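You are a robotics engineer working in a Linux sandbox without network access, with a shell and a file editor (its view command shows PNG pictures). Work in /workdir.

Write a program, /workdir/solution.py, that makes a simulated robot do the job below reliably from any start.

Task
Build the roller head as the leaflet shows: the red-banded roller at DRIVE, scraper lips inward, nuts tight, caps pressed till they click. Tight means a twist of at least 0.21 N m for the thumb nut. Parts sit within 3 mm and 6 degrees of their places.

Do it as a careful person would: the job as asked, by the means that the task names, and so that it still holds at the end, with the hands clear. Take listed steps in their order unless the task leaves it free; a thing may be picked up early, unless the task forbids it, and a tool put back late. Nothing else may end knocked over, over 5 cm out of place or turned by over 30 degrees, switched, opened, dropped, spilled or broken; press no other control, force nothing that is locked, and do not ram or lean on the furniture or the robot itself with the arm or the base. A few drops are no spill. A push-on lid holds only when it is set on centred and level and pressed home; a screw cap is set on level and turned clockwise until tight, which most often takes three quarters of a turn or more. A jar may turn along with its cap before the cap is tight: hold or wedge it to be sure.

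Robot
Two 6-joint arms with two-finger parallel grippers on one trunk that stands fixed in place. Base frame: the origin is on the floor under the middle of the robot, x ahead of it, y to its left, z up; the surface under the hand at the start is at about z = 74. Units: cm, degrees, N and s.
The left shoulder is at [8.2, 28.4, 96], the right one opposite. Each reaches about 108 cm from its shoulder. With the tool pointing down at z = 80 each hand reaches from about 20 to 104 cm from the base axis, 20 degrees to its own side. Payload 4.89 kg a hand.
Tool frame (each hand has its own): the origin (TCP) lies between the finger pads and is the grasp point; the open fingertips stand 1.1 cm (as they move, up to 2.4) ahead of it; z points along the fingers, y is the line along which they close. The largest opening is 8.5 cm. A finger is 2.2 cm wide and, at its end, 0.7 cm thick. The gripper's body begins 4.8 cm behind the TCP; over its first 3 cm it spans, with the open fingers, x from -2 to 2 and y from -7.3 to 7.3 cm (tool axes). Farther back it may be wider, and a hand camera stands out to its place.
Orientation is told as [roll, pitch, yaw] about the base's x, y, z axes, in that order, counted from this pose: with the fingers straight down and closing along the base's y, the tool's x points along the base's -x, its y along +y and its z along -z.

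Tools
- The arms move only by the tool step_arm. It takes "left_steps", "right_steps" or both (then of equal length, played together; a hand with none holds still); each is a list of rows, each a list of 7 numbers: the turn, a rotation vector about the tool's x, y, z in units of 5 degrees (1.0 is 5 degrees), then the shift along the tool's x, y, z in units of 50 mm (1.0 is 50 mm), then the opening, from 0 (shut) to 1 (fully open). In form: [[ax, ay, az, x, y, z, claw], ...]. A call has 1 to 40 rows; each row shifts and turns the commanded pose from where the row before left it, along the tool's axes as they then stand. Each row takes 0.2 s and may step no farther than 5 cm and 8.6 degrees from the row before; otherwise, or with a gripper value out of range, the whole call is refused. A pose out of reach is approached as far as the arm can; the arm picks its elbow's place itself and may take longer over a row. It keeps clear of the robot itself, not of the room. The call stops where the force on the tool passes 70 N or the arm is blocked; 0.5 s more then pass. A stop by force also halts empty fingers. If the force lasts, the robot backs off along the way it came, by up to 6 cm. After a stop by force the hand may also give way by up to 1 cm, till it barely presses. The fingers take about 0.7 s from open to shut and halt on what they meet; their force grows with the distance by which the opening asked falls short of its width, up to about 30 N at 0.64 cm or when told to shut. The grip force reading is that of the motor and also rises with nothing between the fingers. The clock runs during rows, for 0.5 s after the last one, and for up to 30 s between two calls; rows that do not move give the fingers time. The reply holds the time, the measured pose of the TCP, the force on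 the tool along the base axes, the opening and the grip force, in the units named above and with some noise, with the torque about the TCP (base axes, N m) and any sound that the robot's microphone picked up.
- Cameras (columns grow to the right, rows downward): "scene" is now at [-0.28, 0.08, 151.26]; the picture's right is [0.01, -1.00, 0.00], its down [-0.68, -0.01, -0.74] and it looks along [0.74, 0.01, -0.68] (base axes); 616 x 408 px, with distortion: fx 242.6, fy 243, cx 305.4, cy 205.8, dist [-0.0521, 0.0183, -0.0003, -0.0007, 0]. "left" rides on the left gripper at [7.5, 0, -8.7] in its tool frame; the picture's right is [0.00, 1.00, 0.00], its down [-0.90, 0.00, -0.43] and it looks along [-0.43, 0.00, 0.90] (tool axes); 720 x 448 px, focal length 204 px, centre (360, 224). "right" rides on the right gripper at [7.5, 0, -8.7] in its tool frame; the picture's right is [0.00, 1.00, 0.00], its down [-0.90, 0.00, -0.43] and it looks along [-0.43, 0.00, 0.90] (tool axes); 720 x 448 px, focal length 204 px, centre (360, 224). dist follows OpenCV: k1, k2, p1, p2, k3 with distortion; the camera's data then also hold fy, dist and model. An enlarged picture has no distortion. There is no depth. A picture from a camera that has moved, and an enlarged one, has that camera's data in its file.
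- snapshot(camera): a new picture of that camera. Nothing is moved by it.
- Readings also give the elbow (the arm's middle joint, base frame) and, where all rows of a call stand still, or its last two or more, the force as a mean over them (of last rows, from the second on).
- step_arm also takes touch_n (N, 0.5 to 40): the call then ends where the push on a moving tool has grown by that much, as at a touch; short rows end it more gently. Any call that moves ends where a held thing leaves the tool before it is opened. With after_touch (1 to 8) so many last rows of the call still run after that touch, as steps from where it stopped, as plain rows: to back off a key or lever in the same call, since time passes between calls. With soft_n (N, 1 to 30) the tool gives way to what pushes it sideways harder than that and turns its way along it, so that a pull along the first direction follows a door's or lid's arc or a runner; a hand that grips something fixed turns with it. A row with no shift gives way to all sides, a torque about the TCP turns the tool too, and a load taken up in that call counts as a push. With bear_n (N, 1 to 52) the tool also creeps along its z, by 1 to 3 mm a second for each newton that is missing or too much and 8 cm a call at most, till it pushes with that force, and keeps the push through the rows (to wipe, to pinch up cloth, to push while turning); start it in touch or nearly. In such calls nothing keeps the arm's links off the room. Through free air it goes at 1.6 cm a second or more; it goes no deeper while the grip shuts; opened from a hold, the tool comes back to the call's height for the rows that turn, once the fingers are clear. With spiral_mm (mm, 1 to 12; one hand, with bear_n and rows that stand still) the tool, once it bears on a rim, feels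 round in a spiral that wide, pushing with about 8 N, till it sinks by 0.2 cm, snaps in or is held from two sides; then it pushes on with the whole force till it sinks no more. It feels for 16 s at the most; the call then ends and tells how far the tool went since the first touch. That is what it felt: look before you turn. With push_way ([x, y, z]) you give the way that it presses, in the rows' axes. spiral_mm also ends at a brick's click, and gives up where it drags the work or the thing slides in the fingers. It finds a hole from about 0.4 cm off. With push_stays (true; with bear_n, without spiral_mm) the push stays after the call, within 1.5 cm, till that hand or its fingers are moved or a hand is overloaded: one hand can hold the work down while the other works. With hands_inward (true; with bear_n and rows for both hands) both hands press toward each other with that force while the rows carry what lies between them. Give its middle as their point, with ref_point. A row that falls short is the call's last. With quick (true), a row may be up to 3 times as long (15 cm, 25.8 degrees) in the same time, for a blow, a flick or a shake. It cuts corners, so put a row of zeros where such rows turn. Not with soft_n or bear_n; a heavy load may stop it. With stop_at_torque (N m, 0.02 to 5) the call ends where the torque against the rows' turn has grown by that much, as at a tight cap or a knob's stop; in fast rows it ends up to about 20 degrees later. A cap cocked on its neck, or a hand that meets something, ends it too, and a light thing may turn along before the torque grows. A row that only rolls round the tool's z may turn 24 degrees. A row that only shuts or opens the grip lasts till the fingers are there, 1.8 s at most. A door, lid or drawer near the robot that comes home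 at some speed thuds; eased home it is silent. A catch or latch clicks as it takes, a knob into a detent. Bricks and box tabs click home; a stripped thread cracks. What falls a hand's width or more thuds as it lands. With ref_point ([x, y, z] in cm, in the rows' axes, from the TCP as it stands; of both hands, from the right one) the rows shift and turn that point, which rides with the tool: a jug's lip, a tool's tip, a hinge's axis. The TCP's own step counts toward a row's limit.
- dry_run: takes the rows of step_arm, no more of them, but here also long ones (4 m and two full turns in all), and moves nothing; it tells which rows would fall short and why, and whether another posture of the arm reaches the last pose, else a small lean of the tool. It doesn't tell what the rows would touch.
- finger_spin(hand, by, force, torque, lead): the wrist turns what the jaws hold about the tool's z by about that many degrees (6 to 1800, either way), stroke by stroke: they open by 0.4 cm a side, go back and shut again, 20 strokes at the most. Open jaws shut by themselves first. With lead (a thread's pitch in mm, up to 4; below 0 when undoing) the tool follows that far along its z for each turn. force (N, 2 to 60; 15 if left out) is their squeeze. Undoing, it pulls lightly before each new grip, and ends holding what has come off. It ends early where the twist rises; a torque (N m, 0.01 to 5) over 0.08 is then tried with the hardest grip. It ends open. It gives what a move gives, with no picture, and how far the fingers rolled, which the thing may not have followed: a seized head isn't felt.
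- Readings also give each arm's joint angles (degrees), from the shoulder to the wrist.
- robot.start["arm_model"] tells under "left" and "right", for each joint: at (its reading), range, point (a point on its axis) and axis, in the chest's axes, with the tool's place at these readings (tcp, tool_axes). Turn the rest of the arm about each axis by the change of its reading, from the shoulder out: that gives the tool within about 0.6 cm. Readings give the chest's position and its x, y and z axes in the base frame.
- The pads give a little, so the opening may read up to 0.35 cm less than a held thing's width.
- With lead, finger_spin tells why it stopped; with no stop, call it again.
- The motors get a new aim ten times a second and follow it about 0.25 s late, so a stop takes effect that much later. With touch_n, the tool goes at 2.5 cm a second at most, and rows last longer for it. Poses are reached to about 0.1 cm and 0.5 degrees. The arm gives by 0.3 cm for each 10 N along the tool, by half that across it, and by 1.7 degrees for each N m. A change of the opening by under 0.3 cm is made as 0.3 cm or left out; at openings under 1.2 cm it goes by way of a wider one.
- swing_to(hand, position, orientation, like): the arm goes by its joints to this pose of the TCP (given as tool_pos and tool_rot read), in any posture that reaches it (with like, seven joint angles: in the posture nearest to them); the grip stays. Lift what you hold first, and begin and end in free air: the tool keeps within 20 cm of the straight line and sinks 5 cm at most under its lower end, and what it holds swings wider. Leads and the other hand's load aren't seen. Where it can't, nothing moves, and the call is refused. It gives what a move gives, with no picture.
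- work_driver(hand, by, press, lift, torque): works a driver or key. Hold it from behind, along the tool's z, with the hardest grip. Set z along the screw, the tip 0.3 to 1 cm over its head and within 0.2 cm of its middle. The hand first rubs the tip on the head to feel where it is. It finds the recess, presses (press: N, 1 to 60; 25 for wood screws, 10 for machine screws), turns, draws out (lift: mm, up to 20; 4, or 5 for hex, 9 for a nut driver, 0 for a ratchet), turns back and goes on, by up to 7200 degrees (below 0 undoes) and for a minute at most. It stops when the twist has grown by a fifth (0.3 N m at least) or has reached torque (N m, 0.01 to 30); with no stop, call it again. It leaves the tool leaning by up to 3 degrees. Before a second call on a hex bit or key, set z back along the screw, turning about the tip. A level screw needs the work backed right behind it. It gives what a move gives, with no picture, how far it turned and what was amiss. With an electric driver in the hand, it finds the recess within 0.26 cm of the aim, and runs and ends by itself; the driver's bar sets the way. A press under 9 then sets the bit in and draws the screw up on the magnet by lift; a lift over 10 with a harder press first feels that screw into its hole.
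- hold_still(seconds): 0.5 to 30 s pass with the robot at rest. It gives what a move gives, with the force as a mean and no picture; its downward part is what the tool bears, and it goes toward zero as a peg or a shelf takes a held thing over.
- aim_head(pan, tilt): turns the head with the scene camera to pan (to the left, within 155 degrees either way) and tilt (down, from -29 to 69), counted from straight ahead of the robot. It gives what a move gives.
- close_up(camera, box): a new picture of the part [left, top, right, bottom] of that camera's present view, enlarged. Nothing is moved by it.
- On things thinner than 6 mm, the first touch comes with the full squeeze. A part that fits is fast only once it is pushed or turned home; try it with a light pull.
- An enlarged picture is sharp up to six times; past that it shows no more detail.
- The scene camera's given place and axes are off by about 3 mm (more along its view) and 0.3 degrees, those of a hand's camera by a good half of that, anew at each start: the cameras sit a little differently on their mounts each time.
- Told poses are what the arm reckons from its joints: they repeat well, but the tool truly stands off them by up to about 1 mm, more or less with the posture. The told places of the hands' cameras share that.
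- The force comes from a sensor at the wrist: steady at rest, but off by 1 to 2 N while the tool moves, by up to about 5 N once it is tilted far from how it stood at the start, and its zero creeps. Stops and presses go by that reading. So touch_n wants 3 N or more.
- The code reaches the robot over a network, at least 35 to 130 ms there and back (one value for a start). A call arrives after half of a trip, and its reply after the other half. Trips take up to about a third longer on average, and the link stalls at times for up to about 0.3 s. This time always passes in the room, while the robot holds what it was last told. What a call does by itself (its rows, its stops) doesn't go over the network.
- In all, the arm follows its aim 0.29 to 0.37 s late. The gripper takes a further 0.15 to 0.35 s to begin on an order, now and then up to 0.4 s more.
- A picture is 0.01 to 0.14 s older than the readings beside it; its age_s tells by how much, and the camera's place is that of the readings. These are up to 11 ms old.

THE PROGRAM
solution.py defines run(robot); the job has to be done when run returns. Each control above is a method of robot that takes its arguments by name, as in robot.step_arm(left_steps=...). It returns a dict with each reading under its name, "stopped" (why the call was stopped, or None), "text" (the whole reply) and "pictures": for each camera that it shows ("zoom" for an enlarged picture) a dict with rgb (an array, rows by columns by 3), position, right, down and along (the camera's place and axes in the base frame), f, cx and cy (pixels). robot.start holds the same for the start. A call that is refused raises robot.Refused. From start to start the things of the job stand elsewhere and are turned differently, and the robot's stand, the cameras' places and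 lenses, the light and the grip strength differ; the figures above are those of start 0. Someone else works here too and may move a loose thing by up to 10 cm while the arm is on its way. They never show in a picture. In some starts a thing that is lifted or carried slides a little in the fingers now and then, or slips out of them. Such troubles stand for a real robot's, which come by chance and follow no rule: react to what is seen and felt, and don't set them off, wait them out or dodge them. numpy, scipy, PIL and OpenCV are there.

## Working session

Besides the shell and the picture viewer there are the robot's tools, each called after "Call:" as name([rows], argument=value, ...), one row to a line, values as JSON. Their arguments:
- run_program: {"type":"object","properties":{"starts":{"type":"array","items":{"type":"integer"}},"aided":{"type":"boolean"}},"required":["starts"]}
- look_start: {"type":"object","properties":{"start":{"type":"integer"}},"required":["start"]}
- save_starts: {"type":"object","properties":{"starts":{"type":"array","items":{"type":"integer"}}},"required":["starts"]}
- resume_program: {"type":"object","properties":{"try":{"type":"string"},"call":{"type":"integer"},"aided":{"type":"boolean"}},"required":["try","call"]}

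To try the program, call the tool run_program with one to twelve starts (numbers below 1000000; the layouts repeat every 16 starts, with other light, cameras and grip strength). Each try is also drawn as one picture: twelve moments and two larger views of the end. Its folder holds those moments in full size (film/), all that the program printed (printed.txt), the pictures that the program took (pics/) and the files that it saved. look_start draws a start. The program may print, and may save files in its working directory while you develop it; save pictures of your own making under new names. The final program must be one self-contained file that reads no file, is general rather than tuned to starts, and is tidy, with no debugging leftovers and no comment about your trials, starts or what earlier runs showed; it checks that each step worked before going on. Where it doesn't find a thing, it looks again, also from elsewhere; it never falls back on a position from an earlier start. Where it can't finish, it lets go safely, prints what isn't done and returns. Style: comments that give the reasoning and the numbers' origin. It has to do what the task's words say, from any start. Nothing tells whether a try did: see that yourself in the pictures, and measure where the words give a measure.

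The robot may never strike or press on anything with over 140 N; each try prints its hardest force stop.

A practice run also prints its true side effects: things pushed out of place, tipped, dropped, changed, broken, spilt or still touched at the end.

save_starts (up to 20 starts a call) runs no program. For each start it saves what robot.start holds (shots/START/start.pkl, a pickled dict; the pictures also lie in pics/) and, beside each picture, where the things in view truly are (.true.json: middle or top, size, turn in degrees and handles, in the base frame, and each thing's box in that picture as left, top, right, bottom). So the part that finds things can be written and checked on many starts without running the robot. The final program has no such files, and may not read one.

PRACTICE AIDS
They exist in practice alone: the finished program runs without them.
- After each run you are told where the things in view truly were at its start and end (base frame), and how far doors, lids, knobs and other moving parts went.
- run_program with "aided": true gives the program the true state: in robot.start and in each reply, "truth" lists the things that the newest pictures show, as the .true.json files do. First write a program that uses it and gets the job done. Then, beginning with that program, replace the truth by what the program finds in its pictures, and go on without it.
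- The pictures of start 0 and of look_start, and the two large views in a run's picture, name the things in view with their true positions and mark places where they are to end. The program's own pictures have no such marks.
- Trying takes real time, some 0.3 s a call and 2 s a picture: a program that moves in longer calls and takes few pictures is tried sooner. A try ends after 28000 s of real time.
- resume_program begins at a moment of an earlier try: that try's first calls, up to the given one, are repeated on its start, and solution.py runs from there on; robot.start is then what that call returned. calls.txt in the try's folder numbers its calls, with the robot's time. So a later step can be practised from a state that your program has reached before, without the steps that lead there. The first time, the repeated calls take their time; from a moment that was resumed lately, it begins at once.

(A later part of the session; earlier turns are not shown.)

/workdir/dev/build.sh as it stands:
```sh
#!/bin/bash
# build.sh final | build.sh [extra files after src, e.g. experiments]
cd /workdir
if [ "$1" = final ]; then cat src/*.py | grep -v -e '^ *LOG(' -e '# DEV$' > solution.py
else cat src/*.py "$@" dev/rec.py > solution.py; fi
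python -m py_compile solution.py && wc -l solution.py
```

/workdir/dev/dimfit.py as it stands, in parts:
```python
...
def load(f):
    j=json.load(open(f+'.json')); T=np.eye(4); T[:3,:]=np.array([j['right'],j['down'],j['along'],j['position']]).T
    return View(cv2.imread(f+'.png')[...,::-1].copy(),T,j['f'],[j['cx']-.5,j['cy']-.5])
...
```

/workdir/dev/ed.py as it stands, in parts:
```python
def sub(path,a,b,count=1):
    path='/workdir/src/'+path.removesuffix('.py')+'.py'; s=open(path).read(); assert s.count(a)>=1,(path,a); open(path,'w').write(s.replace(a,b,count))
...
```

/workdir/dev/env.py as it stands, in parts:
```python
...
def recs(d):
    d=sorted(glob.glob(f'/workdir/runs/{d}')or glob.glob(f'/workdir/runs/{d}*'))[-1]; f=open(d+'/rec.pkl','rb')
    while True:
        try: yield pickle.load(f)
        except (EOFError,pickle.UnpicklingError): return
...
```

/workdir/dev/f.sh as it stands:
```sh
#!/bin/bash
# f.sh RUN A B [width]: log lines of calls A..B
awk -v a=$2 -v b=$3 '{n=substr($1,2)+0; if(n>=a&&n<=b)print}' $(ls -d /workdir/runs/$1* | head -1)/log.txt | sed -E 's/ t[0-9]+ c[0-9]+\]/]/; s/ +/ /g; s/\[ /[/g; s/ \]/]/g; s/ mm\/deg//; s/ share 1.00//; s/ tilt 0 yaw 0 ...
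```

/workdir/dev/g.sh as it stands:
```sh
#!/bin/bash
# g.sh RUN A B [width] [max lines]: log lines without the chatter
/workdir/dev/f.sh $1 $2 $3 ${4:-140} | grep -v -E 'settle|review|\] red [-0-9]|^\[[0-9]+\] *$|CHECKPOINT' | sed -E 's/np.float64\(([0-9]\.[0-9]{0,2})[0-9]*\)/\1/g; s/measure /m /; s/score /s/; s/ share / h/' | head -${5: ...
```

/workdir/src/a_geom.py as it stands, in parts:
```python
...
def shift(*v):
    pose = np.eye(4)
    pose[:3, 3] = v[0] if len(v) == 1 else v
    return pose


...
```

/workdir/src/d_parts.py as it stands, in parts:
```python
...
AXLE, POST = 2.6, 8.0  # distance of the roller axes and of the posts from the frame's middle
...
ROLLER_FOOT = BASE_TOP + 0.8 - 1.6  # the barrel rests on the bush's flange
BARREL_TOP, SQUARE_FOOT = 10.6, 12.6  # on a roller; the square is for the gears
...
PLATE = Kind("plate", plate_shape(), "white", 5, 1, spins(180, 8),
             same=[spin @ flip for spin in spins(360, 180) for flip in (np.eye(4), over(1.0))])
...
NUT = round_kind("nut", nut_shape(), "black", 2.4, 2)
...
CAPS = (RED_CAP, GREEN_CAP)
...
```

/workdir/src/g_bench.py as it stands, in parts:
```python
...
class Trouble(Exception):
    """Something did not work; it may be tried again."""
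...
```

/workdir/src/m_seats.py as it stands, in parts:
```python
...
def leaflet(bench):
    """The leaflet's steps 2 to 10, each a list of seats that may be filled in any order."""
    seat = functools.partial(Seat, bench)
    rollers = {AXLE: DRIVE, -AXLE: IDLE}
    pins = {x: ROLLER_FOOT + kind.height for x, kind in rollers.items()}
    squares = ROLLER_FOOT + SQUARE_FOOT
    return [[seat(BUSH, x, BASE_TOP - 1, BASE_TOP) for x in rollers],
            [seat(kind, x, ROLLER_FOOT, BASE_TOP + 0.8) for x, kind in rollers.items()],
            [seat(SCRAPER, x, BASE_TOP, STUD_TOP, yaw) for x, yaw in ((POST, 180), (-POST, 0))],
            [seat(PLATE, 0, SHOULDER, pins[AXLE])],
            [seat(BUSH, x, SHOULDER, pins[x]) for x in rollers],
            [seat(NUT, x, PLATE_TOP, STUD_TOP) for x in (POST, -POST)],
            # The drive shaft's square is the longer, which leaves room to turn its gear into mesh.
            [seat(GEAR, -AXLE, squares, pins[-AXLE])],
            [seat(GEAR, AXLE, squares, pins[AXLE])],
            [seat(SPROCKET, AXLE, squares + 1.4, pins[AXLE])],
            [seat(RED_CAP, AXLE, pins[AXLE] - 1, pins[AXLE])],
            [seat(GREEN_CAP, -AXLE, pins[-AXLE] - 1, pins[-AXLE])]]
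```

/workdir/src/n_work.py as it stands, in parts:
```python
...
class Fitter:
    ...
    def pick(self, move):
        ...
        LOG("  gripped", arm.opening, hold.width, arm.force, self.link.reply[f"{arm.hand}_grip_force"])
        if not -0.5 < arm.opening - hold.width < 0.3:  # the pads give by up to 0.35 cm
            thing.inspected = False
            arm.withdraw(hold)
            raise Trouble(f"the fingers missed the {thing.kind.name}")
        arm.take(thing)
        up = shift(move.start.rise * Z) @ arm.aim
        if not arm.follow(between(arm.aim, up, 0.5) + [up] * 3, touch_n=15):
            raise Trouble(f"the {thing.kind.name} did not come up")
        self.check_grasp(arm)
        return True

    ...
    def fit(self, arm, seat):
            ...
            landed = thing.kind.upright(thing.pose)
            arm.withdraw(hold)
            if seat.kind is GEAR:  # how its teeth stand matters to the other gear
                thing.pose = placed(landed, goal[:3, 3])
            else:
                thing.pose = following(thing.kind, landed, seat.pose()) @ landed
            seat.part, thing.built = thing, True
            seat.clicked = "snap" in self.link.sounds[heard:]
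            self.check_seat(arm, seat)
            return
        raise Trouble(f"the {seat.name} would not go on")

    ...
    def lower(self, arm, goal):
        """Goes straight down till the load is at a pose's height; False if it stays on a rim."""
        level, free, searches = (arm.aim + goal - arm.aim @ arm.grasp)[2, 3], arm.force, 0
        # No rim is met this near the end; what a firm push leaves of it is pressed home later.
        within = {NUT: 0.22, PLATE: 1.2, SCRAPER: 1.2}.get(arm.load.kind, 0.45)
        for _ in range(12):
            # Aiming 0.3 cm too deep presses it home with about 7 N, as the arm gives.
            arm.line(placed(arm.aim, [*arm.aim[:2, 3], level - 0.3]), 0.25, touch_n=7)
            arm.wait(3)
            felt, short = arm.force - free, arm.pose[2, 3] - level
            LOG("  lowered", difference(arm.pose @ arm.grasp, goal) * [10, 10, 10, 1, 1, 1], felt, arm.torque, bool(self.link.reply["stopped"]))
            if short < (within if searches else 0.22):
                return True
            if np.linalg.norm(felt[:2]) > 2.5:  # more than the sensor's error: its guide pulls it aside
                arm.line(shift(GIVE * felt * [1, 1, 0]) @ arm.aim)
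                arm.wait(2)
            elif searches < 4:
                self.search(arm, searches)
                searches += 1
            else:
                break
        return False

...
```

```bash
cd /workdir && cat src/d_parts.py; cat dev/env.py
```

```text
# ---------------------------------------------------------------------------
# The kit.  Sizes were measured by fitting these models to close-up pictures.
# Every part's z points up as built, from its underside.  The frame's x points toward DRIVE.
# ---------------------------------------------------------------------------

AXLE, POST = 2.6, 8.0  # distance of the roller axes and of the posts from the frame's middle
BASE_TOP, SHOULDER, STUD_TOP = 2.2, 12.1, 14.6
PLATE_TOP = SHOULDER + 1.0
ROLLER_FOOT = BASE_TOP + 0.8 - 1.6  # the barrel rests on the bush's flange
BARREL_TOP, SQUARE_FOOT = 10.6, 12.6  # on a roller; the square is for the gears
TOOTH = 360 / 16
PITCH = 0.125  # of the M8 studs
MAT_TOP = 0.8


def toothed(count, flank):
    """The outline of a wheel whose tooth has these (radius, half width) pairs."""
    half = [(np.sqrt(radius ** 2 - width ** 2), width, 0) for radius, width in flank]
    tooth = [(x, -y, 0) for x, y, _ in half] + half[::-1]
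    return np.concatenate([apply(turn(Z, 360 * i / count), tooth)[:, :2] for i in range(count)])


def frame_shape():
    shape = Shape(0.15)
    shape.prism(rectangle(20, 9), 1.0, BASE_TOP)
    shape.solids.append(Prism(rectangle(19, 8), 0, 1.0))
    for end in (1, -1):
        shape.ring(0.97, BASE_TOP, 1, end * AXLE)
        shape.prism(rectangle(1.2, 1.2, end * POST), BASE_TOP, SHOULDER)
        shape.drum(0.38, SHOULDER, STUD_TOP, end * POST, bevel=(None, 0.1))
    return shape


def bush_shape():
    shape = Shape(0.07)
    shape.drum(0.9, 0, 1.0, bevel=(0.1, None))
    shape.drum(1.3, 1.0, 1.8, bevel=(0, 0.04))
    shape.ring(0.75, 1.8, 1)
    shape.bore(0.62, 1.67, 1, 1.8)
    shape.bore(0.62, 0.12, -1, 0)
    return shape


def roller_shape(square_top, banded):
    shape = Shape(0.1)
    shape.drum(0.6, 0, 1.6, bevel=(0.1, None))
    shape.drum(2.5, 1.6, BARREL_TOP, bevel=(0.1, 0.1))
    shape.drum(0.6, BARREL_TOP, SQUARE_FOOT, bevel=(None, 0.09))
    shape.prism(rectangle(0.83, 0.83), SQUARE_FOOT, square_top)
    shape.drum(0.3, square_top, square_top + 1, bevel=(None, 0.07))
    for z in (2.1, 2.5, 9.7, 10.1) if banded else ():
        shape.ring(2.5, z, 0)
    return shape


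def scraper_shape():
    """The lip points along x; the two ends are alike."""
    shape = Shape(0.12)
    body, lip = rectangle(2, 2), np.array([[1, -0.5], [2.76, -0.09], [2.76, 0.09], [1, 0.5]])
    shape.prism(np.concatenate([body[:4], lip]), 0, 9.6, solid=False)
    shape.solids += [Prism(body, 0, 9.6), Prism(lip, 0, 9.6)]
    shape.loop(rectangle(1.25, 1.25), 0, -1)
    shape.loop(rectangle(1.25, 1.25), 9.6, 1)
    return shape


def plate_shape():
    shape = Shape(0.12)
    shape.prism(rectangle(19.4, 5.4), 0, 1.0)
    for end, (z, facing) in itertools.product((1, -1), ((0, -1), (1.0, 1))):
        shape.ring(0.99, z, facing, end * AXLE)
        shape.ring(0.52, z, facing, end * POST)
    return shape


def nut_shape():
    shape = Shape(0.07)
    shape.drum(0.85, 0, 0.4, bevel=(0, None))
    shape.drum(1.4, 0.4, 1.6, bevel=(0.1, 0.1))
    shape.ring(0.46, 1.6, 1)
    shape.ring(0.46, 0, -1)
    return shape


def wheel_shape(outline, thickness, hub, bevel):
    """A gear or the sprocket: a toothed disc, a hub on top and a square bore."""
    shape = Shape(0.08)
    shape.loop(outline, thickness, 1)
    shape.loop(outline, 0, -1)
    radii = np.linalg.norm(outline, axis=1)
    shape.solids.append(Drum(radii.min(), 0, thickness))
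    shape.bulk.append(Drum(radii.max(), 0, thickness))
    shape.drum(hub, thickness, 1.4, bevel=(None, bevel))
    shape.loop(rectangle(0.86, 0.86), 1.4, 1)
    shape.loop(rectangle(0.86, 0.86), 0, -1)
    return shape


def cap_shape():
    shape = Shape(0.06)
    shape.drum(0.9, 0, 1.4, bevel=(0, 0.2))
    shape.ring(0.44, 0, -1)
    shape.bore(0.32, 0.12, -1, 0)
    return shape


def mat_shape(for_rollers):
    """Either mat, x pointing away from the robot, with the holders that stand up from it."""
    shape = Shape(0.3)
    shape.loop(rectangle(26.1, 25.2), MAT_TOP - 0.1, 1)  # its edges are rounded
    shape.solids.append(Prism(rectangle(26.1, 25.2), 0, MAT_TOP))
    for end in (1, -1):
        if for_rollers:
            shape.drum(1.64, MAT_TOP, 2.6, 8.35, 5.2 * end, bevel=(None, 0))
            shape.prism(rectangle(1.07, 1.07, -1.55, 1.3 + 5.4 * end), MAT_TOP, 2.8)
        else:
            shape.prism(rectangle(7.4, 0.7, 8.1, 5.2 * end), MAT_TOP, MAT_TOP + 1.0)
    return shape


def leaflet_shape():
    """An A3 sheet.  x runs up it, from the middle of the part that shows against the table."""
    shape = Shape(0.4)
    shape.loop(rectangle(29.7, 42, 7), 0, 1)
    shape.solids.append(Prism(rectangle(29.7, 42, 7), -0.4, 0))
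    return shape


def spins(span, step):
    return [turn(Z, angle) for angle in np.arange(np.ceil(span / step - 1e-6)) * step]


def lying(*rolls, tilt=90):
    """On its side, pointing any way, after each of these turns about its own axis."""
    return [spin @ turn(Y, tilt) @ turn(Z, roll) for spin in spins(360, 12) for roll in rolls]


def over(height):
    """The turn that stands a thing of this height on its head, in the same place."""
    return turn_about(Z * height / 2, X, 180)


class Kind:
    """A sort of thing.

    colour, blob   its tint, and the width (cm) of the patch that it makes in a picture
    count          how many there are
    rests          the orientations in which it can lie on a level top
    twins          moves after which it looks nearly the same, to be told apart by small edges
    same           moves after which it is the same
    """

    def __init__(self, name, shape, colour, blob, count, rests, twins=(), same=(np.eye(4),)):
        self.name, self.shape, self.colour, self.blob, self.count = name, shape, colour, blob, count
        self.rests, self.twins, self.same = rests, list(twins), np.array(same)
        self.hull, self.skin = shape.corners(), shape.skin()
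        low, high = self.hull.min(0), self.hull.max(0)
        grid = np.stack(np.meshgrid(*np.linspace(low, high, 23)[1::2].T), -1).reshape(-1, 3)
        inside = grid[shape.distance(grid) < 0]
        self.height, self.middle = high[2], Z * inside[:, 2].mean()
        self.core = inside[np.linspace(0, len(inside) - 1, 37).astype(int)]
        self.radius = np.linalg.norm(self.hull - self.middle, axis=1).max()

    def upright(self, pose):
        """The same pose, told with z pointing up if the two ends are alike."""
        return max(pose @ self.same, key=lambda like: like[2, 2] > 0)


def either_way(rests):
    return rests + [rest @ turn(X, 180) for rest in rests]


def round_kind(name, shape, colour, blob, count, tilts=(90,)):
    rests = either_way([np.eye(4)]) + [rest for tilt in tilts for rest in lying(0, tilt=tilt)[::2]]
    return Kind(name, shape, colour, blob, count, rests, [over(shape.corners()[:, 2].max())], spins(360, 15))


def roller_kind(name, square_top, banded):
    return Kind(name, roller_shape(square_top, banded), "white", 5, 1, [np.eye(4)] + lying(0),
                spins(90, 10)[1:] + [over(12.2)], spins(360, 15))


def wheel_kind(name, teeth, flank, sizes, colour, count):
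    pitch = 360 / teeth
    return Kind(name, wheel_shape(toothed(teeth, flank), *sizes), colour, 4, count,
                either_way(spins(pitch, pitch / 4)), spins(90 if teeth == 16 else 360, pitch)[1:],
                spins(360, 90))


ASKEW = [turn(Z, angle) for angle in range(-30, 31, 6)]  # mats and leaflet face the robot
ROLLER_MAT = Kind("roller mat", mat_shape(True), "purple", 20, 1, ASKEW)
PLATE_MAT = Kind("plate mat", mat_shape(False), "purple", 20, 1, ASKEW)
LEAFLET = Kind("leaflet", leaflet_shape(), "white", 25, 1, [spin @ turn(Y, -60) for spin in ASKEW])
FRAME = Kind("frame", frame_shape(), "white", 9, 1, spins(180, 10))
PLATE = Kind("plate", plate_shape(), "white", 5, 1, spins(180, 8),
             same=[spin @ flip for spin in spins(360, 180) for flip in (np.eye(4), over(1.0))])
DRIVE = roller_kind("drive roller", 15.4, True)
IDLE = roller_kind("idle roller", 14.0, False)
SCRAPER = Kind("scraper", scraper_shape(), "blue", 3, 2, spins(360, 20) + lying(90, 180),
               spins(360, 90)[1:], [np.eye(4), over(9.6)])
GEAR = wheel_kind("gear", 16, [(2.2, 0.27), (2.6, 0.2), (2.9, 0.095)], (1.0, 1.3, 0), "cream", 2)
SPROCKET = wheel_kind("sprocket", 13, [(1.75, 0.31), (2.2, 0.09)], (0.4, 1.2, 0.06), "grey", 1)
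BUSH = round_kind("bush", bush_shape(), "bronze", 2.2, 4, (90, 66))  # on its flange, or on both rims
NUT = round_kind("nut", nut_shape(), "black", 2.4, 2)
RED_CAP = round_kind("red cap", cap_shape(), "red", 1.6, 1)
GREEN_CAP = round_kind("green cap", cap_shape(), "green", 1.6, 1)
ROLLERS = (DRIVE, IDLE)
CAPS = (RED_CAP, GREEN_CAP)
MATS = (ROLLER_MAT, PLATE_MAT)
FIXTURES = (*MATS, LEAFLET)
PARTS = (PLATE, DRIVE, IDLE, SCRAPER, GEAR, SPROCKET, BUSH, NUT, RED_CAP, GREEN_CAP)  # large first


import glob,pickle,json,sys,time,os
import numpy as np
np.set_printoptions(precision=2, suppress=True, linewidth=200)
def LOG(*a): print(*a)
for _f in sorted(glob.glob('/workdir/src/*.py')): exec(compile(open(_f).read(),_f,'exec'))
def records(d):
    if not os.path.isdir(d): d=sorted(glob.glob(f'/workdir/runs/{d}')or glob.glob(f'/workdir/runs/{d}*'))[-1]
    f=open(d+'/rec.pkl','rb')
    while True:
        try: yield pickle.load(f)[:3]
        except (EOFError,pickle.UnpicklingError): return
def decoded(r): return {**r,'pictures':{k:{**p,'rgb':cv2.imdecode(p['rgb'],1)[...,::-1].copy()} for k,p in r['pictures'].items()}}
def overlay(v,things,k=1,gamma=1,col=(0,0,255)):
    im=cv2.resize(np.uint8(255*(v.rgb[...,::-1]/255)**gamma),None,fx=k,fy=k,interpolation=cv2.INTER_CUBIC)
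    for shape,pose in things:
        for p in v.outline(shape,pose,600)[1]: cv2.circle(im,tuple(np.round(((p+.5)*k-.5)*8).astype(int)),5,col,-1,cv2.LINE_AA,3)
    return im
def grid(ims,cols,out='dev/a.png',size=None):
    w,h=size or (max(i.shape[1] for i in ims),max(i.shape[0] for i in ims)); o=[]
    for i in ims:
        k=min(w/i.shape[1],h/i.shape[0]); i=cv2.resize(i,None,fx=k,fy=k,interpolation=cv2.INTER_AREA if k<1 else cv2.INTER_CUBIC)[:h,:w]
        c=np.zeros((h,w,3),np.uint8); c[:i.shape[0],:i.shape[1]]=i; o.append(c)
    while len(o)%cols: o.append(o[0]*0)
    cv2.imwrite(out,np.vstack([np.hstack(o[i:i+cols]) for i in range(0,len(o),cols)]))
def loadviews(d):
    T,S=pickle.load(open(sorted(glob.glob(f'/workdir/runs/{d}')or glob.glob(f'/workdir/runs/{d}*'))[-1]+'/views.pkl','rb'))
    for e in S:
        e['view']=View(cv2.imdecode(e['png'],1),e['pose'],e['f'],e['c'],[(finger_shape(8.5),e['tool']@SIDEWAYS)] if 'tool' in e else [])
    return T,S
KINDS={'roller head frame':FRAME,'bronze bush':BUSH,'idle roller':IDLE,'drive roller':DRIVE,'roller scraper':SCRAPER,'bearing plate':PLATE,'thumb nut':NUT,'nylon gear':GEAR,'chain sprocket':SPROCKET,'green shaft cap':GREEN_CAP,'red shaft cap':RED_CAP}
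def truepose(t):
    k=KINDS[t['name']]; R=turn(Z,t['yaw']); c=(k.hull.min(0)+k.hull.max(0))/2
    return shift(t['centre'])@R@shift(-c)
BYNAME={k.name:k for k in (*FIXTURES,FRAME,*PARTS)}
class FakeLink:
    def __init__(s,start): s.robot=s; s.start=start; s.reply=dict(start)
def loadbench(n):
    o,T,_=pickle.load(open(f'/workdir/dev/benches/{n}.pkl','rb')); b=Bench(); b.outline=o; b.things=[Thing(BYNAME[k],p,True) for k,p,_ in T]
    link=FakeLink(pickle.load(open(f'/workdir/shots/{n}/start.pkl','rb')))
    return b,[Arm(link,h,b) for h in HANDS]

def pics(d,first,last=None):
    if not os.path.isdir(d): d=sorted(glob.glob(f'/workdir/runs/{d}')or glob.glob(f'/workdir/runs/{d}*'))[-1]
    f=open(d+'/rec.pkl','rb'); out=[]
    while True:
        try: name,kw,r,n=pickle.load(f)
        except (EOFError,pickle.UnpicklingError): return out
        if (n in first if last is None else first<=n<=last):
            for k,p in r['pictures'].items():
                if k=='zoom' or name!='close_up' and last is None:
                    im=cv2.imdecode(p['rgb'],1); cv2.putText(im,f'{n} {k}',(5,22),0,.8,(0,255,255),2); out.append(im)
class _Robot:
    class Refused(Exception): pass
class _U(pickle.Unpickler):
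    def persistent_load(s, i):
        return ROBOT if i == 'robot' else BYNAME[i[5:]] if i.startswith('kind:') else globals()[i[6:]]
ROBOT=_Robot()
def loadck(run,n):
    F,ROBOT.start=_U(open(sorted(glob.glob(f'/workdir/runs/{run}/ck/{n}.pkl')or glob.glob(f'/workdir/runs/{run}*/ck/{n}.pkl'))[-1],'rb')).load()
    for t in F.bench.things: t.__dict__.setdefault('failed',[]); t.__dict__.setdefault('slid',[])
    return F
def setpose(F,run,n):
    f=open(sorted(glob.glob(f'/workdir/runs/{run}*'))[-1]+'/rec.pkl','rb')
    while True:
        name,kw,r,k=pickle.load(f)
        if k>n: break
        if 't' in r: F.link.reply=r
    for a in F.arms: a.aim=a.pose
def recs(d):
    d=sorted(glob.glob(f'/workdir/runs/{d}')or glob.glob(f'/workdir/runs/{d}*'))[-1]; f=open(d+'/rec.pkl','rb')
    while True:
        try: yield pickle.load(f)
        except (EOFError,pickle.UnpicklingError): return
def viewat(F,run,n):
    for name,kw,r,k in recs(run):
        if k>n: break
        if 't' in r: F.link.reply=r
        if k==n:
            arm=[a for a in F.arms if a.hand==kw['camera']][0]; p=decoded(r)['pictures']['zoom']; whole=arm.view(arm.pose)
            return View(p['rgb'],whole.pose,p['f'],(p['cx']-.5,p['cy']-.5),whole.blockers)
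```

```bash
cd /workdir && export OPENBLAS_NUM_THREADS=1 && cat > dev/x7.py <<'E'
exec(open('/workdir/dev/env.py').read())
for run in sys.argv[1:]:
    last={}
    for name,kw,r,k in recs(run):
        for t in r.get('truth',[]) or []:
            if ('cap' in t['name'] or 'sprocket' in t['name'] or 'drive roller' in t['name']) and t['centre'][2]>83:
                key=t['name']; v=tuple(t['centre'])
                if last.get(key)!=v and ('cap' in key and v[2]<92.5 or k>900): print(run,k,name,key,v,t.get('size'))
                last[key]=v
E
python dev/x7.py 026_start214 | head -30; python dev/x7.py 026_start211 026_start209 | head -30; dev/f.sh 026_start211 735 775 | grep -v -E 'settle|review|measure'; cat dev/rec.py
```

```text
026_start214 935 step_arm drive roller (91.5, -10.4, 83.6) [5.0, 5.0, 16.4]
026_start214 962 step_arm chain sprocket (91.3, -7.9, 94.8) [4.3, 4.3, 1.4]
026_start214 966 step_arm chain sprocket (91.3, -10.4, 93.7) [4.3, 4.3, 1.4]
026_start214 969 step_arm chain sprocket (91.5, -10.4, 93.8) [4.3, 4.3, 1.4]
026_start214 970 step_arm chain sprocket (91.5, -10.4, 90.1) [4.3, 4.3, 1.4]
026_start214 992 step_arm red shaft cap (91.3, -7.9, 94.8) [1.8, 1.8, 1.4]
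026_start214 996 step_arm red shaft cap (91.3, -10.4, 93.8) [1.8, 1.8, 1.4]
026_start214 999 step_arm red shaft cap (91.4, -10.4, 93.8) [1.8, 1.8, 1.4]
026_start214 1000 step_arm red shaft cap (91.4, -10.4, 91.8) [1.8, 1.8, 1.4]
026_start214 1002 step_arm red shaft cap (91.5, -10.4, 91.7) [1.8, 1.8, 1.4]
026_start214 1005 step_arm red shaft cap (91.4, -10.4, 91.7) [1.8, 1.8, 1.4]
026_start214 1013 step_arm red shaft cap (91.5, -10.4, 91.7) [1.8, 1.8, 1.4]
026_start214 1014 step_arm red shaft cap (91.4, -10.4, 91.7) [1.8, 1.8, 1.4]
026_start214 1036 step_arm red shaft cap (91.5, -10.4, 91.7) [1.8, 1.8, 1.4]
026_start214 1037 step_arm red shaft cap (91.4, -10.4, 91.7) [1.8, 1.8, 1.4]
026_start214 1058 step_arm red shaft cap (91.5, -10.4, 91.7) [1.8, 1.8, 1.4]
026_start214 1059 step_arm red shaft cap (91.4, -10.4, 91.7) [1.8, 1.8, 1.4]
026_start214 1079 step_arm red shaft cap (91.5, -10.4, 91.7) [1.8, 1.8, 1.4]
026_start214 1081 step_arm red shaft cap (91.4, -10.4, 91.7) [1.8, 1.8, 1.4]
026_start214 1103 step_arm red shaft cap (91.5, -10.4, 91.7) [1.8, 1.8, 1.4]
026_start214 1104 step_arm red shaft cap (91.4, -10.4, 91.7) [1.8, 1.8, 1.4]
026_start214 1125 step_arm red shaft cap (91.5, -10.4, 91.7) [1.8, 1.8, 1.4]
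026_start214 1126 step_arm red shaft cap (91.4, -10.4, 91.7) [1.8, 1.8, 1.4]
026_start214 1148 step_arm red shaft cap (91.5, -10.4, 91.7) [1.8, 1.8, 1.4]
026_start214 1149 step_arm red shaft cap (91.4, -10.4, 91.7) [1.8, 1.8, 1.4]
026_start214 1172 step_arm red shaft cap (91.5, -10.4, 91.7) [1.8, 1.8, 1.4]
026_start214 1173 step_arm red shaft cap (91.4, -10.4, 91.7) [1.8, 1.8, 1.4]
026_start214 1194 step_arm red shaft cap (91.5, -10.4, 91.7) [1.8, 1.8, 1.4]
026_start214 1195 step_arm red shaft cap (91.4, -10.4, 91.7) [1.8, 1.8, 1.4]
026_start214 1217 step_arm red shaft cap (91.5, -10.4, 91.7) [1.8, 1.8, 1.4]
026_start211 762 step_arm green shaft cap (83.2, -12.5, 92.2) [1.8, 1.8, 1.4]
026_start211 765 step_arm green shaft cap (83.3, -12.5, 92.3) [1.8, 1.8, 1.4]
026_start211 766 step_arm green shaft cap (83.3, -12.5, 90.3) [1.8, 1.8, 1.4]
026_start211 770 step_arm green shaft cap (83.4, -12.5, 90.3) [1.8, 1.8, 1.4]
026_start211 771 step_arm green shaft cap (83.3, -12.5, 90.3) [1.8, 1.8, 1.4]
026_start209 798 step_arm green shaft cap (79.6, -2.0, 92.4) [1.8, 1.8, 1.4]
026_start209 801 step_arm green shaft cap (79.7, -2.0, 92.4) [1.8, 1.8, 1.4]
026_start209 802 step_arm green shaft cap (79.7, -2.0, 92.3) [1.8, 1.8, 1.4]
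026_start209 803 step_arm green shaft cap (79.7, -2.0, 90.3) [1.8, 1.8, 1.4]
026_start209 812 step_arm green shaft cap (79.7, -2.0, 90.2) [1.8, 1.8, 1.4]
[739] lowered [0.03 -0.01 2.58 0.08 0.22 0.06] [-0.22 -0.33 0.92] [-0.11 0.02 0.] False
[739] SEARCH 0
[741] HEARD snap
[742] lowered [0.07 0.1 1.09 0.11 -0.28 0.06] [0.32 -0.06 9.72] [-0.14 -0.01 0.] False
[745] seat red cap at the DRIVE end [0.12 -0.07 1.48] True
[746] CHECKPOINT
[746] MOVE green cap right green cap at the IDLE end 1.4 lean 0
[754] at [0.32 0.14 -0.39 0.12 -0.15 0.12]
[755] gripped 1.76 1.8 [-0.12 0.92 0.73] 20.6
[767] lowered [0.02 0.23 2.28 -0.21 0.17 0.02] [-0.01 -0.04 1.41] [-0.12 -0.01 -0.01] False
[767] SEARCH 0
[770] lowered [0.72 0.44 1.98 -0.2 -0.03 0.02] [-1.08 -0.42 9.51] [-0.14 0.02 -0.01] False
[771] HEARD snap
[773] seat green cap at the IDLE end [0.68 0.3 2.11] True
[775] end


# ==== development wrapper: records every call for offline replay ====
import pickle as _pk, time as _tm, traceback as _tb, builtins as _bi, os as _os, glob as _gl
class _Rec:
    def __init__(s, robot):
        s._r = robot; s.start = robot.start; s.Refused = robot.Refused; s.f = open('rec.pkl', 'wb'); s.n = 0; s.t = 0
        s._put('start', {}, robot.start)
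    def _put(s, name, kw, r):
        q = dict(r); q['pictures'] = {k: {**p, 'rgb': cv2.imencode('.jpg', p['rgb'][..., ::-1], [1, 97])[1]} for k, p in r.get('pictures', {}).items()}
        _pk.dump((name, kw, q, s.n), s.f); s.f.flush()
    def __getattr__(s, name):
        def f(**kw):
            s.n += 1
            r = getattr(s._r, name)(**kw); s._put(name, kw, r); s.t = r.get('t', s.t); return r
        return f
_log = None; _rec = None
def LOG(*a):
    print(f"[{_rec.n} t{_rec.t:.0f} c{_tm.process_time():.0f}]", *a, file=_log, flush=True)
_KINDS = {k.name: k for k in (*FIXTURES, FRAME, *PARTS)}
class _P(_pk.Pickler):
    def persistent_id(s, o):
        if isinstance(o, Kind): return 'kind:' + o.name
        if isinstance(o, _Rec): return 'robot'
        if isinstance(o, type) and globals().get(o.__name__) is o and o.__module__ == Fitter.__module__: return 'class:' + o.__name__
class _U(_pk.Unpickler):
    def persistent_load(s, i):
        return _rec if i == 'robot' else _KINDS[i[5:]] if i.startswith('kind:') else globals()[i[6:]]
def CHECKPOINT(fitter):
    _os.makedirs('ck', exist_ok=True)
    with open(f'ck/{_rec.n}.pkl', 'wb') as f: _P(f).dump((fitter, _rec.start))
    LOG('CHECKPOINT')
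def RESUMED():
    """The fitter of the checkpoint whose readings match robot.start, or None."""
    if _rec.start['t'] == 0: return None
    run, n = open('/workdir/dev/resume.txt').read().split()
    fitter, _rec.start = _U(open(_gl.glob(f'/workdir/runs/{run}*/ck/{n}.pkl')[0], 'rb')).load()
    for t in fitter.bench.things: t.__dict__.setdefault('slid', [])
    _rec.n = int(n); LOG('resumed', run, n, fitter.link.reply['t'], _rec._r.start['t'], [gap(tool_pose(_rec._r.start, a.hand), a.pose) for a in fitter.arms])
    return fitter
_main = run
def run(robot):
    global _log, _rec
    np.set_printoptions(precision=2, suppress=True, linewidth=200)
    _log = open('log.txt', 'w'); _rec = _Rec(robot)
    try: _main(_rec)
    except Exception:
        LOG(_tb.format_exc()); print('CRASH', _tb.format_exc()[-300:])
    LOG('end')
```

```bash
cd /workdir && grep -n "sounds\|clicked" src/*.py; cat src/h_arm.py
```

```text
src/h_arm.py:15:        self.robot, self.reply, self.sounds = robot, dict(robot.start), []
src/h_arm.py:22:        self.sounds += re.findall(r"[a-z]+", str(reply.get("heard", "")))
src/m_seats.py:16:        self.part, self.clicked, self.done = None, False, False
src/n_work.py:231:        thing, heard, above = arm.load, len(self.link.sounds), shift(seat.rise * Z)
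src/n_work.py:257:            seat.clicked = "snap" in self.link.sounds[heard:]
src/n_work.py:337:        seat.done = off[2] < self.HOME and seat.kind is not NUT and (seat.clicked or seat.kind not in CAPS)
src/n_work.py:344:        thing, heard = seat.part, len(self.link.sounds)
src/n_work.py:358:            LOG("  pressed", difference(arm.pose, tool)[:3] * 10, arm.force, self.link.sounds[heard:])
src/n_work.py:359:            seat.clicked = "snap" in self.link.sounds[heard:]
src/n_work.py:360:            if seat.clicked:
# ---------------------------------------------------------------------------
# Moving an arm
# ---------------------------------------------------------------------------

def tool_pose(reply, hand):
    pose = shift(reply[f"{hand}_tool_pos"])
    pose[:3, :3] = Rotation.from_euler("xyz", reply[f"{hand}_tool_rot"], degrees=True).as_matrix()
    return pose @ DOWN


class Link:
    """The robot, the newest readings that it gave, and all that it has heard."""

    def __init__(self, robot):
        self.robot, self.reply, self.sounds = robot, dict(robot.start), []

    def call(self, control, **arguments):
        try:
            reply = getattr(self.robot, control)(**arguments)
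        except self.robot.Refused as refusal:
            raise Trouble(f"the robot refused a call ({refusal})") from refusal
        self.sounds += re.findall(r"[a-z]+", str(reply.get("heard", "")))
        if "heard" in reply: LOG("  HEARD", reply["heard"])  # DEV
        if "t" in reply:  # pictures come without readings
            self.reply = reply
        return reply


class Arm:
    """One arm with its gripper and camera.

    Rows count from the commanded pose, so that is kept in aim.  load is the thing in the
    fingers, grasp its pose in the tool's axes, and origin where it was taken from.
    """

    GRAIN = np.repeat([0.1, 0.5], 3)  # the motors take their aim in such steps (cm, degrees)

    def __init__(self, link, hand, bench):
        self.link, self.hand, self.bench = link, hand, bench
        self.linkage = Linkage(hand, link.robot.start)
        self.aim, self.claw = self.pose, FULL_OPENING
        self.load = self.grasp = self.origin = None
        self.lens = LENS
        # Beside the robot and short of the table, where the head camera sees past the arm.
        self.rest = placed(DOWN, [42, 56 * self.linkage.side, bench.height + 30])

    @property
    def pose(self):
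        return tool_pose(self.link.reply, self.hand)

    @property
    def opening(self):
        return self.link.reply[f"{self.hand}_opening"]

    @property
    def force(self):
        """In the base's axes; the mean, if the last call ended on still rows."""
        reply = self.link.reply
        return np.array(reply.get(f"{self.hand}_mean force") or reply[f"{self.hand}_contact_force"])

    @property
    def torque(self):
        return np.array(self.link.reply[f"{self.hand}_ft_torque"])

    def rows(self, poses):
        """Rows that lead through some poses, and the aim before and after each.

        The robot takes shifts to 0.1 mm, so each row starts where the rounded ones truly lead.
        """
        rows, way = [], [self.aim]
        for goal in poses:
            for pose in between(way[-1], goal, 4.9, 8.4):
                step = inverse(way[-1]) @ pose
                vector, offset = turn_vector(step).round(1), step[:3, 3].round(2)
                rows.append(np.r_[vector / 5, offset / 5, self.claw / FULL_OPENING].tolist())
                way.append(way[-1] @ placed(turn(vector), offset))
        return rows, way

    def follow(self, poses, **options):
        """Goes through these poses, one a row; False if the robot stopped short."""
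        rows, aims = self.rows(poses)
        for first in range(0, len(rows), 40):
            way = aims[first:first + 41]
            reply = self.link.call("step_arm", **{f"{self.hand}_steps": rows[first:first + 40]}, **options)
            self.aim = way[-1]
            if reply["stopped"] and "the row's line" in reply["stopped"]:  # a touch: the aim stays on the way
                self.aim = min((pose for pair in zip(way, way[1:]) for pose in between(*pair, 0.03, 0.15)),
                               key=lambda pose: np.linalg.norm(difference(pose, self.pose) / self.GRAIN))
            elif reply["stopped"] or "bear_n" in options or "soft_n" in options:
                self.aim = self.pose
            elif np.greater(gap(self.aim, self.pose), (4, 12)).any():  # far more than it lags
                self.aim = self.pose
                raise Trouble("the arm did not follow its aim")
            if self.load:
                self.load.pose = self.pose @ self.grasp
                self.check_load(reply["stopped"] or "")
            if reply["stopped"]:
                if "as much as was asked" not in reply["stopped"]: LOG("  STOP", reply["stopped"])  # DEV
                return False
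        return True

    def check_load(self, stop):
        if "left the tool" in stop:
            self.wait(4)  # the fingers close if it is really gone
        elif self.opening < 0.25:
            thing, self.load = self.load, None
            thing.held = thing.inspected = False
            fall = thing.hull()[:, 2].min() - self.bench.floor(thing.kind, thing.middle)
            thing.pose = shift(-fall * Z) @ thing.pose
            raise Dropped(f"the {thing.kind.name} slipped out of the fingers")

    def line(self, goal, step=4.5, swing=8.0, **options):
        return self.follow(between(self.aim, goal, step, swing), **options)

    def settle(self, goal):
        """Goes to a nearby pose in free air, as closely as the motors' steps allow."""
        for _ in range(3):
            self.follow(between(self.aim, goal) + [goal] * 3)
            error = difference(self.pose, goal)
            LOG("      settle", error * [10, 10, 10, 1, 1, 1])
            error[abs(error) < 0.62 * self.GRAIN] = 0
            if not error.any():
                return
            self.aim = nudged(self.aim, error)
        self.follow([goal] * 3)

    def wait(self, rows=2):
        self.follow([self.aim] * rows)

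    def open_to(self, opening):
        self.claw = float(np.clip(opening, 0, FULL_OPENING))
        self.wait(1)

    def spread(self, opening):
        """Sets the empty fingers for the next task, higher up if they lack the room here."""
        opening = round(min(opening, FULL_OPENING), 1)
        if abs(opening - self.claw) < 0.1:
            return
        for rise in (0, 4, 8, 14):
            pose = self.raised(self.aim, rise)
            if pose is not None and self.gaps([pose], opening).min() > 0.8:
                if rise:
                    self.travel(pose)
                break
        self.open_to(opening)

    def take(self, thing):
        self.load, self.grasp, self.origin = thing, inverse(self.pose) @ thing.pose, thing.pose
        thing.held, thing.score = True, 1.0

    @property
    def hold(self):
        return Hold(self.load.kind, inverse(self.grasp), self.opening)

    def withdraw(self, hold):
        """Lets go, and draws the fingers back the way they point."""
        if self.load:
            self.load.held, self.load = False, None
        self.open_to(hold.opening)
        back = self.aim @ shift(0, 0, -hold.standoff)
        self.follow(between(self.aim, back, 1.0) + [back] * 3)

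    def escape(self):
        """Goes gently upward, away from whatever went wrong below."""
        if not self.load and self.claw < self.opening - 0.3:  # shut on something that is not to come along
            self.open_to(self.opening + 2 * SPARE)
        higher = self.raised(self.aim, 8)
        if higher is not None and self.room([self.aim])[0] < 2.5:
            self.line(higher, 0.5, touch_n=20)

    def reaches(self, poses):
        return self.linkage.usable(self.linkage.joints(poses))

    def gaps(self, poses, openings=None, without=()):
        """The bench's gaps to this arm and its load at each pose, with an opening for each."""
        poses = np.asarray(poses)
        openings = np.broadcast_to(round(self.opening, 1) if openings is None else openings, len(poses))
        balls = [carried(poses, np.array([hand_balls(opening) for opening in openings])),
                 arm_balls(self.linkage, np.nan_to_num(self.linkage.joints(poses)))]
        if self.load and self.load not in without:
            balls.append(carried(poses @ self.grasp, points_as_balls(self.load.kind.skin)))
        return self.bench.gaps(np.concatenate(balls, 1), [*without, self.load])

    def room(self, poses):
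        """The least gap at each pose, with the fingers and the load as they are."""
        return self.gaps(poses).min(0)

    def raised(self, pose, rise):
        """That pose higher up, drawn toward the shoulder as far as the reach demands."""
        inward = unit((self.linkage.base - pose[:3, 3]) * [1, 1, 0])
        poses = np.array([shift(rise * Z + draw * inward) @ pose for draw in np.arange(0, 16, 0.5)])
        usable = self.reaches(poses)
        return poses[usable.argmax()] if usable.any() else None

    def sweep(self, a, b):
        """Poses from a to b as the joints turn evenly, which never leaves their range."""
        ends = self.linkage.joints([a, b])
        count = 1
        while True:
            poses = list(self.linkage.frames(np.linspace(*ends, count + 1))[0][1:-1]) + [b]
            worst = max(max(distance / 4.5, angle / 8) for distance, angle in map(gap, [a] + poses, poses))
            if worst <= 1:
                return poses
            count = max(count + 1, int(count * worst))

    def route(self, goal):
        """The lowest way up, across and down that keeps 3 cm off everything between its ends."""
        if not self.reaches(goal):
            raise Trouble("a pose is out of reach")
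        ends, rises = np.array([self.aim, goal]), (0, 3, 6, 10, 15, 21)
        rooms = self.room(ends) - 0.3

        def spare(way):
            """The room beyond what is wanted, which is less near a tight end."""
            poses = filled(way)
            away = np.linalg.norm(poses[:, None, :3, 3] - ends[:, :3, 3], axis=-1)
            return min(0, (self.room(poses) - np.minimum((rooms + 0.2 * away).min(1), 3.0)).min())

        @functools.lru_cache(maxsize=None)
        def climb(end, rise):
            """The roomiest way up from an end: straight, or after a step aside."""
            best = (-np.inf, None)
            for far, way in [(0, Z), *itertools.product((1.5, 6), circle(8))]:
                foot = shift(far * way) @ ends[end]
                # The arm lags behind its aim; a still row at each corner keeps it from cutting it.
                poses = [foot, foot] if far else []
                poses += [self.raised(foot, height) for height in rises if 0 < height <= rise]
                if all(pose is not None and self.reaches(pose) for pose in poses):
                    poses = [ends[end], *poses, *poses[-1:]]
                    best = max(best, (spare(poses), poses), key=lambda pair: pair[0])
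                if best[0] == 0:
                    break
            return best

        best = (-np.inf, None)
        for heights in sorted(itertools.product(rises, rises), key=sum):
            (first, up), (last, down) = map(climb, (0, 1), heights)
            if min(first, last) > best[0] + 0.05 and np.isfinite(self.linkage.joints(up[-1])).all():
                across = self.sweep(up[-1], down[-1])
                way = up[1:] + across + down[-2::-1]
                best = max(best, (min(first, spare(up[-1:] + across), last), way), key=lambda pair: pair[0])
            if best[0] == 0:
                break
        if best[1] is None or self.room(filled(best[1])).min() < min(0.4, *rooms):
            raise Trouble("no free way for the arm")
        return best[1]

    def travel(self, goal):
        """Goes to a pose round everything known, feeling its way where it is tight."""
        poses = self.route(goal) + [goal] * 2
        tight = [self.room(filled(pair)).min() < 0.8 for pair in zip([self.aim] + poses, poses)]
        for careful, stretch in itertools.groupby(zip(tight, poses), key=lambda pair: pair[0]):
            if not self.follow([pose for _, pose in stretch], **{"touch_n": 12} if careful else {}):
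                raise Trouble("the arm was stopped on its way")

    @property
    def parked(self):
        return gap(self.aim, self.rest)[0] < 1

    def park(self):
        if not self.parked:
            self.travel(self.rest)

    def view(self, pose):
        """The whole field of the hand camera with the tool at a pose."""
        base = self.link.robot.start["pictures"][self.hand]
        return View(base["rgb"], pose @ self.lens, base["f"], (base["cx"], base["cy"]),
                    [(finger_shape(round(self.opening, 1)), pose @ SIDEWAYS)])

    def look(self, points, margin=1.0):
        """A close-up from the hand camera of these points and margin cm round them."""
        whole = self.view(self.pose)
        pixels = np.clip(whole.project(points), 0, whole.size)
        span = np.ptp(pixels, axis=0) + 2 * margin * whole.scale(np.mean(points, 0))
        half = whole.size / 2 * np.clip((span / whole.size).max(), 1 / 6, 1)
        middle = np.clip((pixels.min(0) + pixels.max(0)) / 2, half, whole.size - half)
        box = np.r_[middle - half, middle + half].tolist()
        picture = self.link.call("close_up", camera=self.hand, box=box)["pictures"]["zoom"]
        return View(picture["rgb"], whole.pose, picture["f"],
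                    (picture["cx"] - 0.5, picture["cy"] - 0.5), whole.blockers)
```

```bash
cd /workdir && cat dev/ed.py && cat > /tmp/e1.py <<'E'
exec(open('/workdir/dev/ed.py').read())
sub('h_arm','"""The robot, the newest readings that it gave, and all that it has heard."""','"""The robot, the newest readings that it gave, and whether a cap has been heard to click."""')
sub('h_arm','self.robot, self.reply, self.sounds = robot, dict(robot.start), []','self.robot, self.reply, self.clicked = robot, dict(robot.start), False')
sub('h_arm','''self.sounds += re.findall(r"[a-z]+", str(reply.get("heard", "")))''','''self.clicked |= "snap" in str(reply.get("heard", ""))''')
sub('m_seats','self.part, self.clicked, self.done = None, False, False','self.part, self.done = None, False')
sub('m_seats','''    squares = ROLLER_FOOT + SQUARE_FOOT
''','''    squares, cap_depth = ROLLER_FOOT + SQUARE_FOOT, 0.9
''')
sub('m_seats','pins[AXLE] - 1, pins[AXLE])','pins[AXLE] - cap_depth, pins[AXLE])')
sub('m_seats','pins[-AXLE] - 1, pins[-AXLE])','pins[-AXLE] - cap_depth, pins[-AXLE])')
sub('n_work','''            raise Trouble(f"the {thing.kind.name} did not come up")
''','''            raise Trouble(f"the {thing.kind.name} did not come up")
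        self.link.clicked = False  # any click from now on is this part's
''')
sub('n_work','thing, heard, above = arm.load, len(self.link.sounds), shift(seat.rise * Z)','thing, above = arm.load, shift(seat.rise * Z)')
sub('n_work','''            seat.clicked = "snap" in self.link.sounds[heard:]
            self.check_seat''','''            self.check_seat''')
sub('n_work','''        seat.done = off[2] < self.HOME and seat.kind is not NUT and (seat.clicked or seat.kind not in CAPS)
''','''        seat.done = self.link.clicked if seat.kind in CAPS else off[2] < self.HOME and seat.kind is not NUT
''')
sub('n_work','''        thing, heard = seat.part, len(self.link.sounds)
        opening = 0.0 if seat.kind in (*CAPS, PLATE) else 1.4
''','''        thing, opening = seat.part, 0.0 if seat.kind in (*CAPS, PLATE) else 1.4
''')
sub('n_work','arm.force, self.link.sounds[heard:])','arm.force, self.link.clicked)')
sub('n_work','''            seat.clicked = "snap" in self.link.sounds[heard:]
            if seat.clicked:
''','''            if self.link.clicked:
''')
sub('n_work','''            if short < (within if searches else 0.22):
''','''            # A cap gets no firm push from the fingers: it would click fast wherever they held it.
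            if short < (within if searches or arm.load.kind in CAPS else 0.22):
''')
E
python /tmp/e1.py && grep -n "\bre\.\|^import\|^from" src/*.py
```

```text
def sub(path,a,b,count=1):
    path='/workdir/src/'+path.removesuffix('.py')+'.py'; s=open(path).read(); assert s.count(a)>=1,(path,a); open(path,'w').write(s.replace(a,b,count))
def btw(path,a,b,new):
    path='/workdir/src/'+path.removesuffix('.py')+'.py'; s=open(path).read(); i=s.index(a); j=s.index(b,i); open(path,'w').write(s[:i]+new+s[j:])
src/a_geom.py:13:import contextlib
src/a_geom.py:14:import copy
src/a_geom.py:15:import functools
src/a_geom.py:16:import itertools
src/a_geom.py:17:import re
src/a_geom.py:19:import cv2
src/a_geom.py:20:import numpy as np
src/a_geom.py:21:from scipy.spatial.transform import Rotation
```

```bash
cd /workdir && sed -i '/^import re$/d' src/a_geom.py && dev/f.sh 026_start208 686 722 | cut -c1-170 | head -40; echo; dev/g.sh 026_start209 680 716
```

```text
[686] measure gear score 0.83 share 0.91 [0.02 0.1 -0.29 -0.07 -0.05 -0.03]
[686] seat gear at the DRIVE end [0.02 0.1 -0.29] True
[687] CHECKPOINT
[687] MOVE sprocket right sprocket at the DRIVE end 1.2 lean 10
[690] review sprocket [83.73 -44.36 74.45] tilt 0 yaw 36 score 0.68 colour 0.78 worth 12.9 moved [-0.07 -0.01 -0.01]
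[690] review red cap [77.89 -42.39 74.62] score 0.79 colour 0.97 worth 6.4 moved [-0.14 0.11 -0.03]
[691] measure sprocket score 0.80 [0.14 -0.13 -0.21 0.09 0.06 -0.16]
[693] settle [2.21 0.13 -0.44 -0.03 0.31 0.39]
[694] settle [0.11 0.23 -0.14 0.03 0.39 -0.11]
[695] settle [0.01 0.23 -0.14 0.01 -0.11 -0.16]
[697] at [-0.55 -0.24 -0.37 0.01 -0.11 -0.16]
[698] gripped 0.0 2.4 [-0.25 1.23 1.22] 20.4
[700] TROUBLE the fingers missed the sprocket 
[710] frame frame [83.57 3.53 75.45] tilt 0 yaw -92 score 0.75 colour 0.59 worth 175.8 [-0.01 0.03 0.07]
[710] review sprocket [78.03 -42.07 74.43] tilt 11 yaw -130 score 0.29 share 0.95 colour 0.00 worth -2.1 moved [-5.71 2.31 0.]
[710] review red cap [78.02 -42.49 74.65] score 0.78 colour 0.73 worth 6.5 moved [0.13 -0.1 0.03]
[710] review green cap [68.77 -24.49 74.66] score 0.88 colour 0.96 worth 8.0 moved [-0.03 -0.2 0.1]
[710] sprocket [93.61 -44.79 74.47] tilt 0 yaw 49 score 0.67 colour 0.80 worth 11.8
[713] measure frame score 0.72 [-0.2 1.32 -0.18 0.01 -0.05 0.01]
[714] CHECKPOINT
[714] PLAN sprocket right sprocket at the DRIVE end 1.2 lean 10
[718] review sprocket [93.43 -44.71 74.44] tilt 0 yaw 50 score 0.71 colour 0.81 worth 14.1 moved [-0.17 0.08 -0.03]
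[718] review red cap [77.85 -42.39 74.62] tilt 0 yaw -0 score 0.84 colour 0.95 worth 7.5 moved [-0.04 -0. 0.]
[719] CHECKPOINT
[719] MOVE sprocket right sprocket at the DRIVE end 1.2 lean 10
[722] review sprocket [93.42 -44.71 74.43] tilt 0 yaw 50 score 0.69 colour 0.80 worth 13.0 moved [-0.01 -0. -0.02]

[681] m frame s0.59 h0.77 [-0.03 -0.03 0.42 -0.23 0.06 -0.06]
[681] m frame s0.98 h0.22 [-0.04 -0.06 -0.2 -0.02 0.05 -0.05]
[681] m drive roller s0.78 h0.23 [0.2 -0.15 -0.02 -0.46 0.11 -0.33]
[683] m gear s0.84 h0.97 [-0. 0. 0.01 0.01 -0.01 0.01]
[686] lowered [0.44 0.71 -2.5 -0.02 -0.03 -0.3] [-3.31 -0.37 0.36] [0.01 -0.04 -0.01] False
[686] mesh -9.341226531634355
[690] lowered [0.04 0.77 9.19 0.09 0.16 -9.47] [0.12 -0.12 0.77] [0.04 -0.1 0.] False
[690] SEARCH 0
[693] lowered [0.07 0.79 6.1 0.16 -0.14 -9.43] [-1.99 -0.55 2.] [0.03 -0.04 0.] False
[693] SEARCH 1
[704] lowered [0.14 0.97 6.19 0.09 0.16 -9.57] [-3.14 -0.58 2.28] [0.06 -0.12 -0.01] False
[708] lowered [-0.11 0.9 6.8 0.18 0.05 -9.53] [0.37 0.27 0.6] [0.02 -0.07 -0.01] False
[708] SEARCH 2
[709] STOP stopped in row 2 (right hand): it sank and bears again, or is held from two sides; the commanded pose is now the measured one
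[711] lowered [-0.12 1.4 -0.02 -0.36 0.5 -9.53] [0.31 -0.49 5.49] [0.03 -0.05 -0.01] False
[714] m gear s0.85 h0.91 [-0.21 0.56 0.33 0.23 -0.79 -0.42]
[714] seat gear at the DRIVE end [-0.21 0.56 0.33] True
[715] MOVE sprocket right sprocket at the DRIVE end 0.7 lean 0
```

```bash
cd /workdir && dev/build.sh && rm -rf runs/00* runs/01* && du -sh runs
```

```text
2937 solution.py
12G	runs
```

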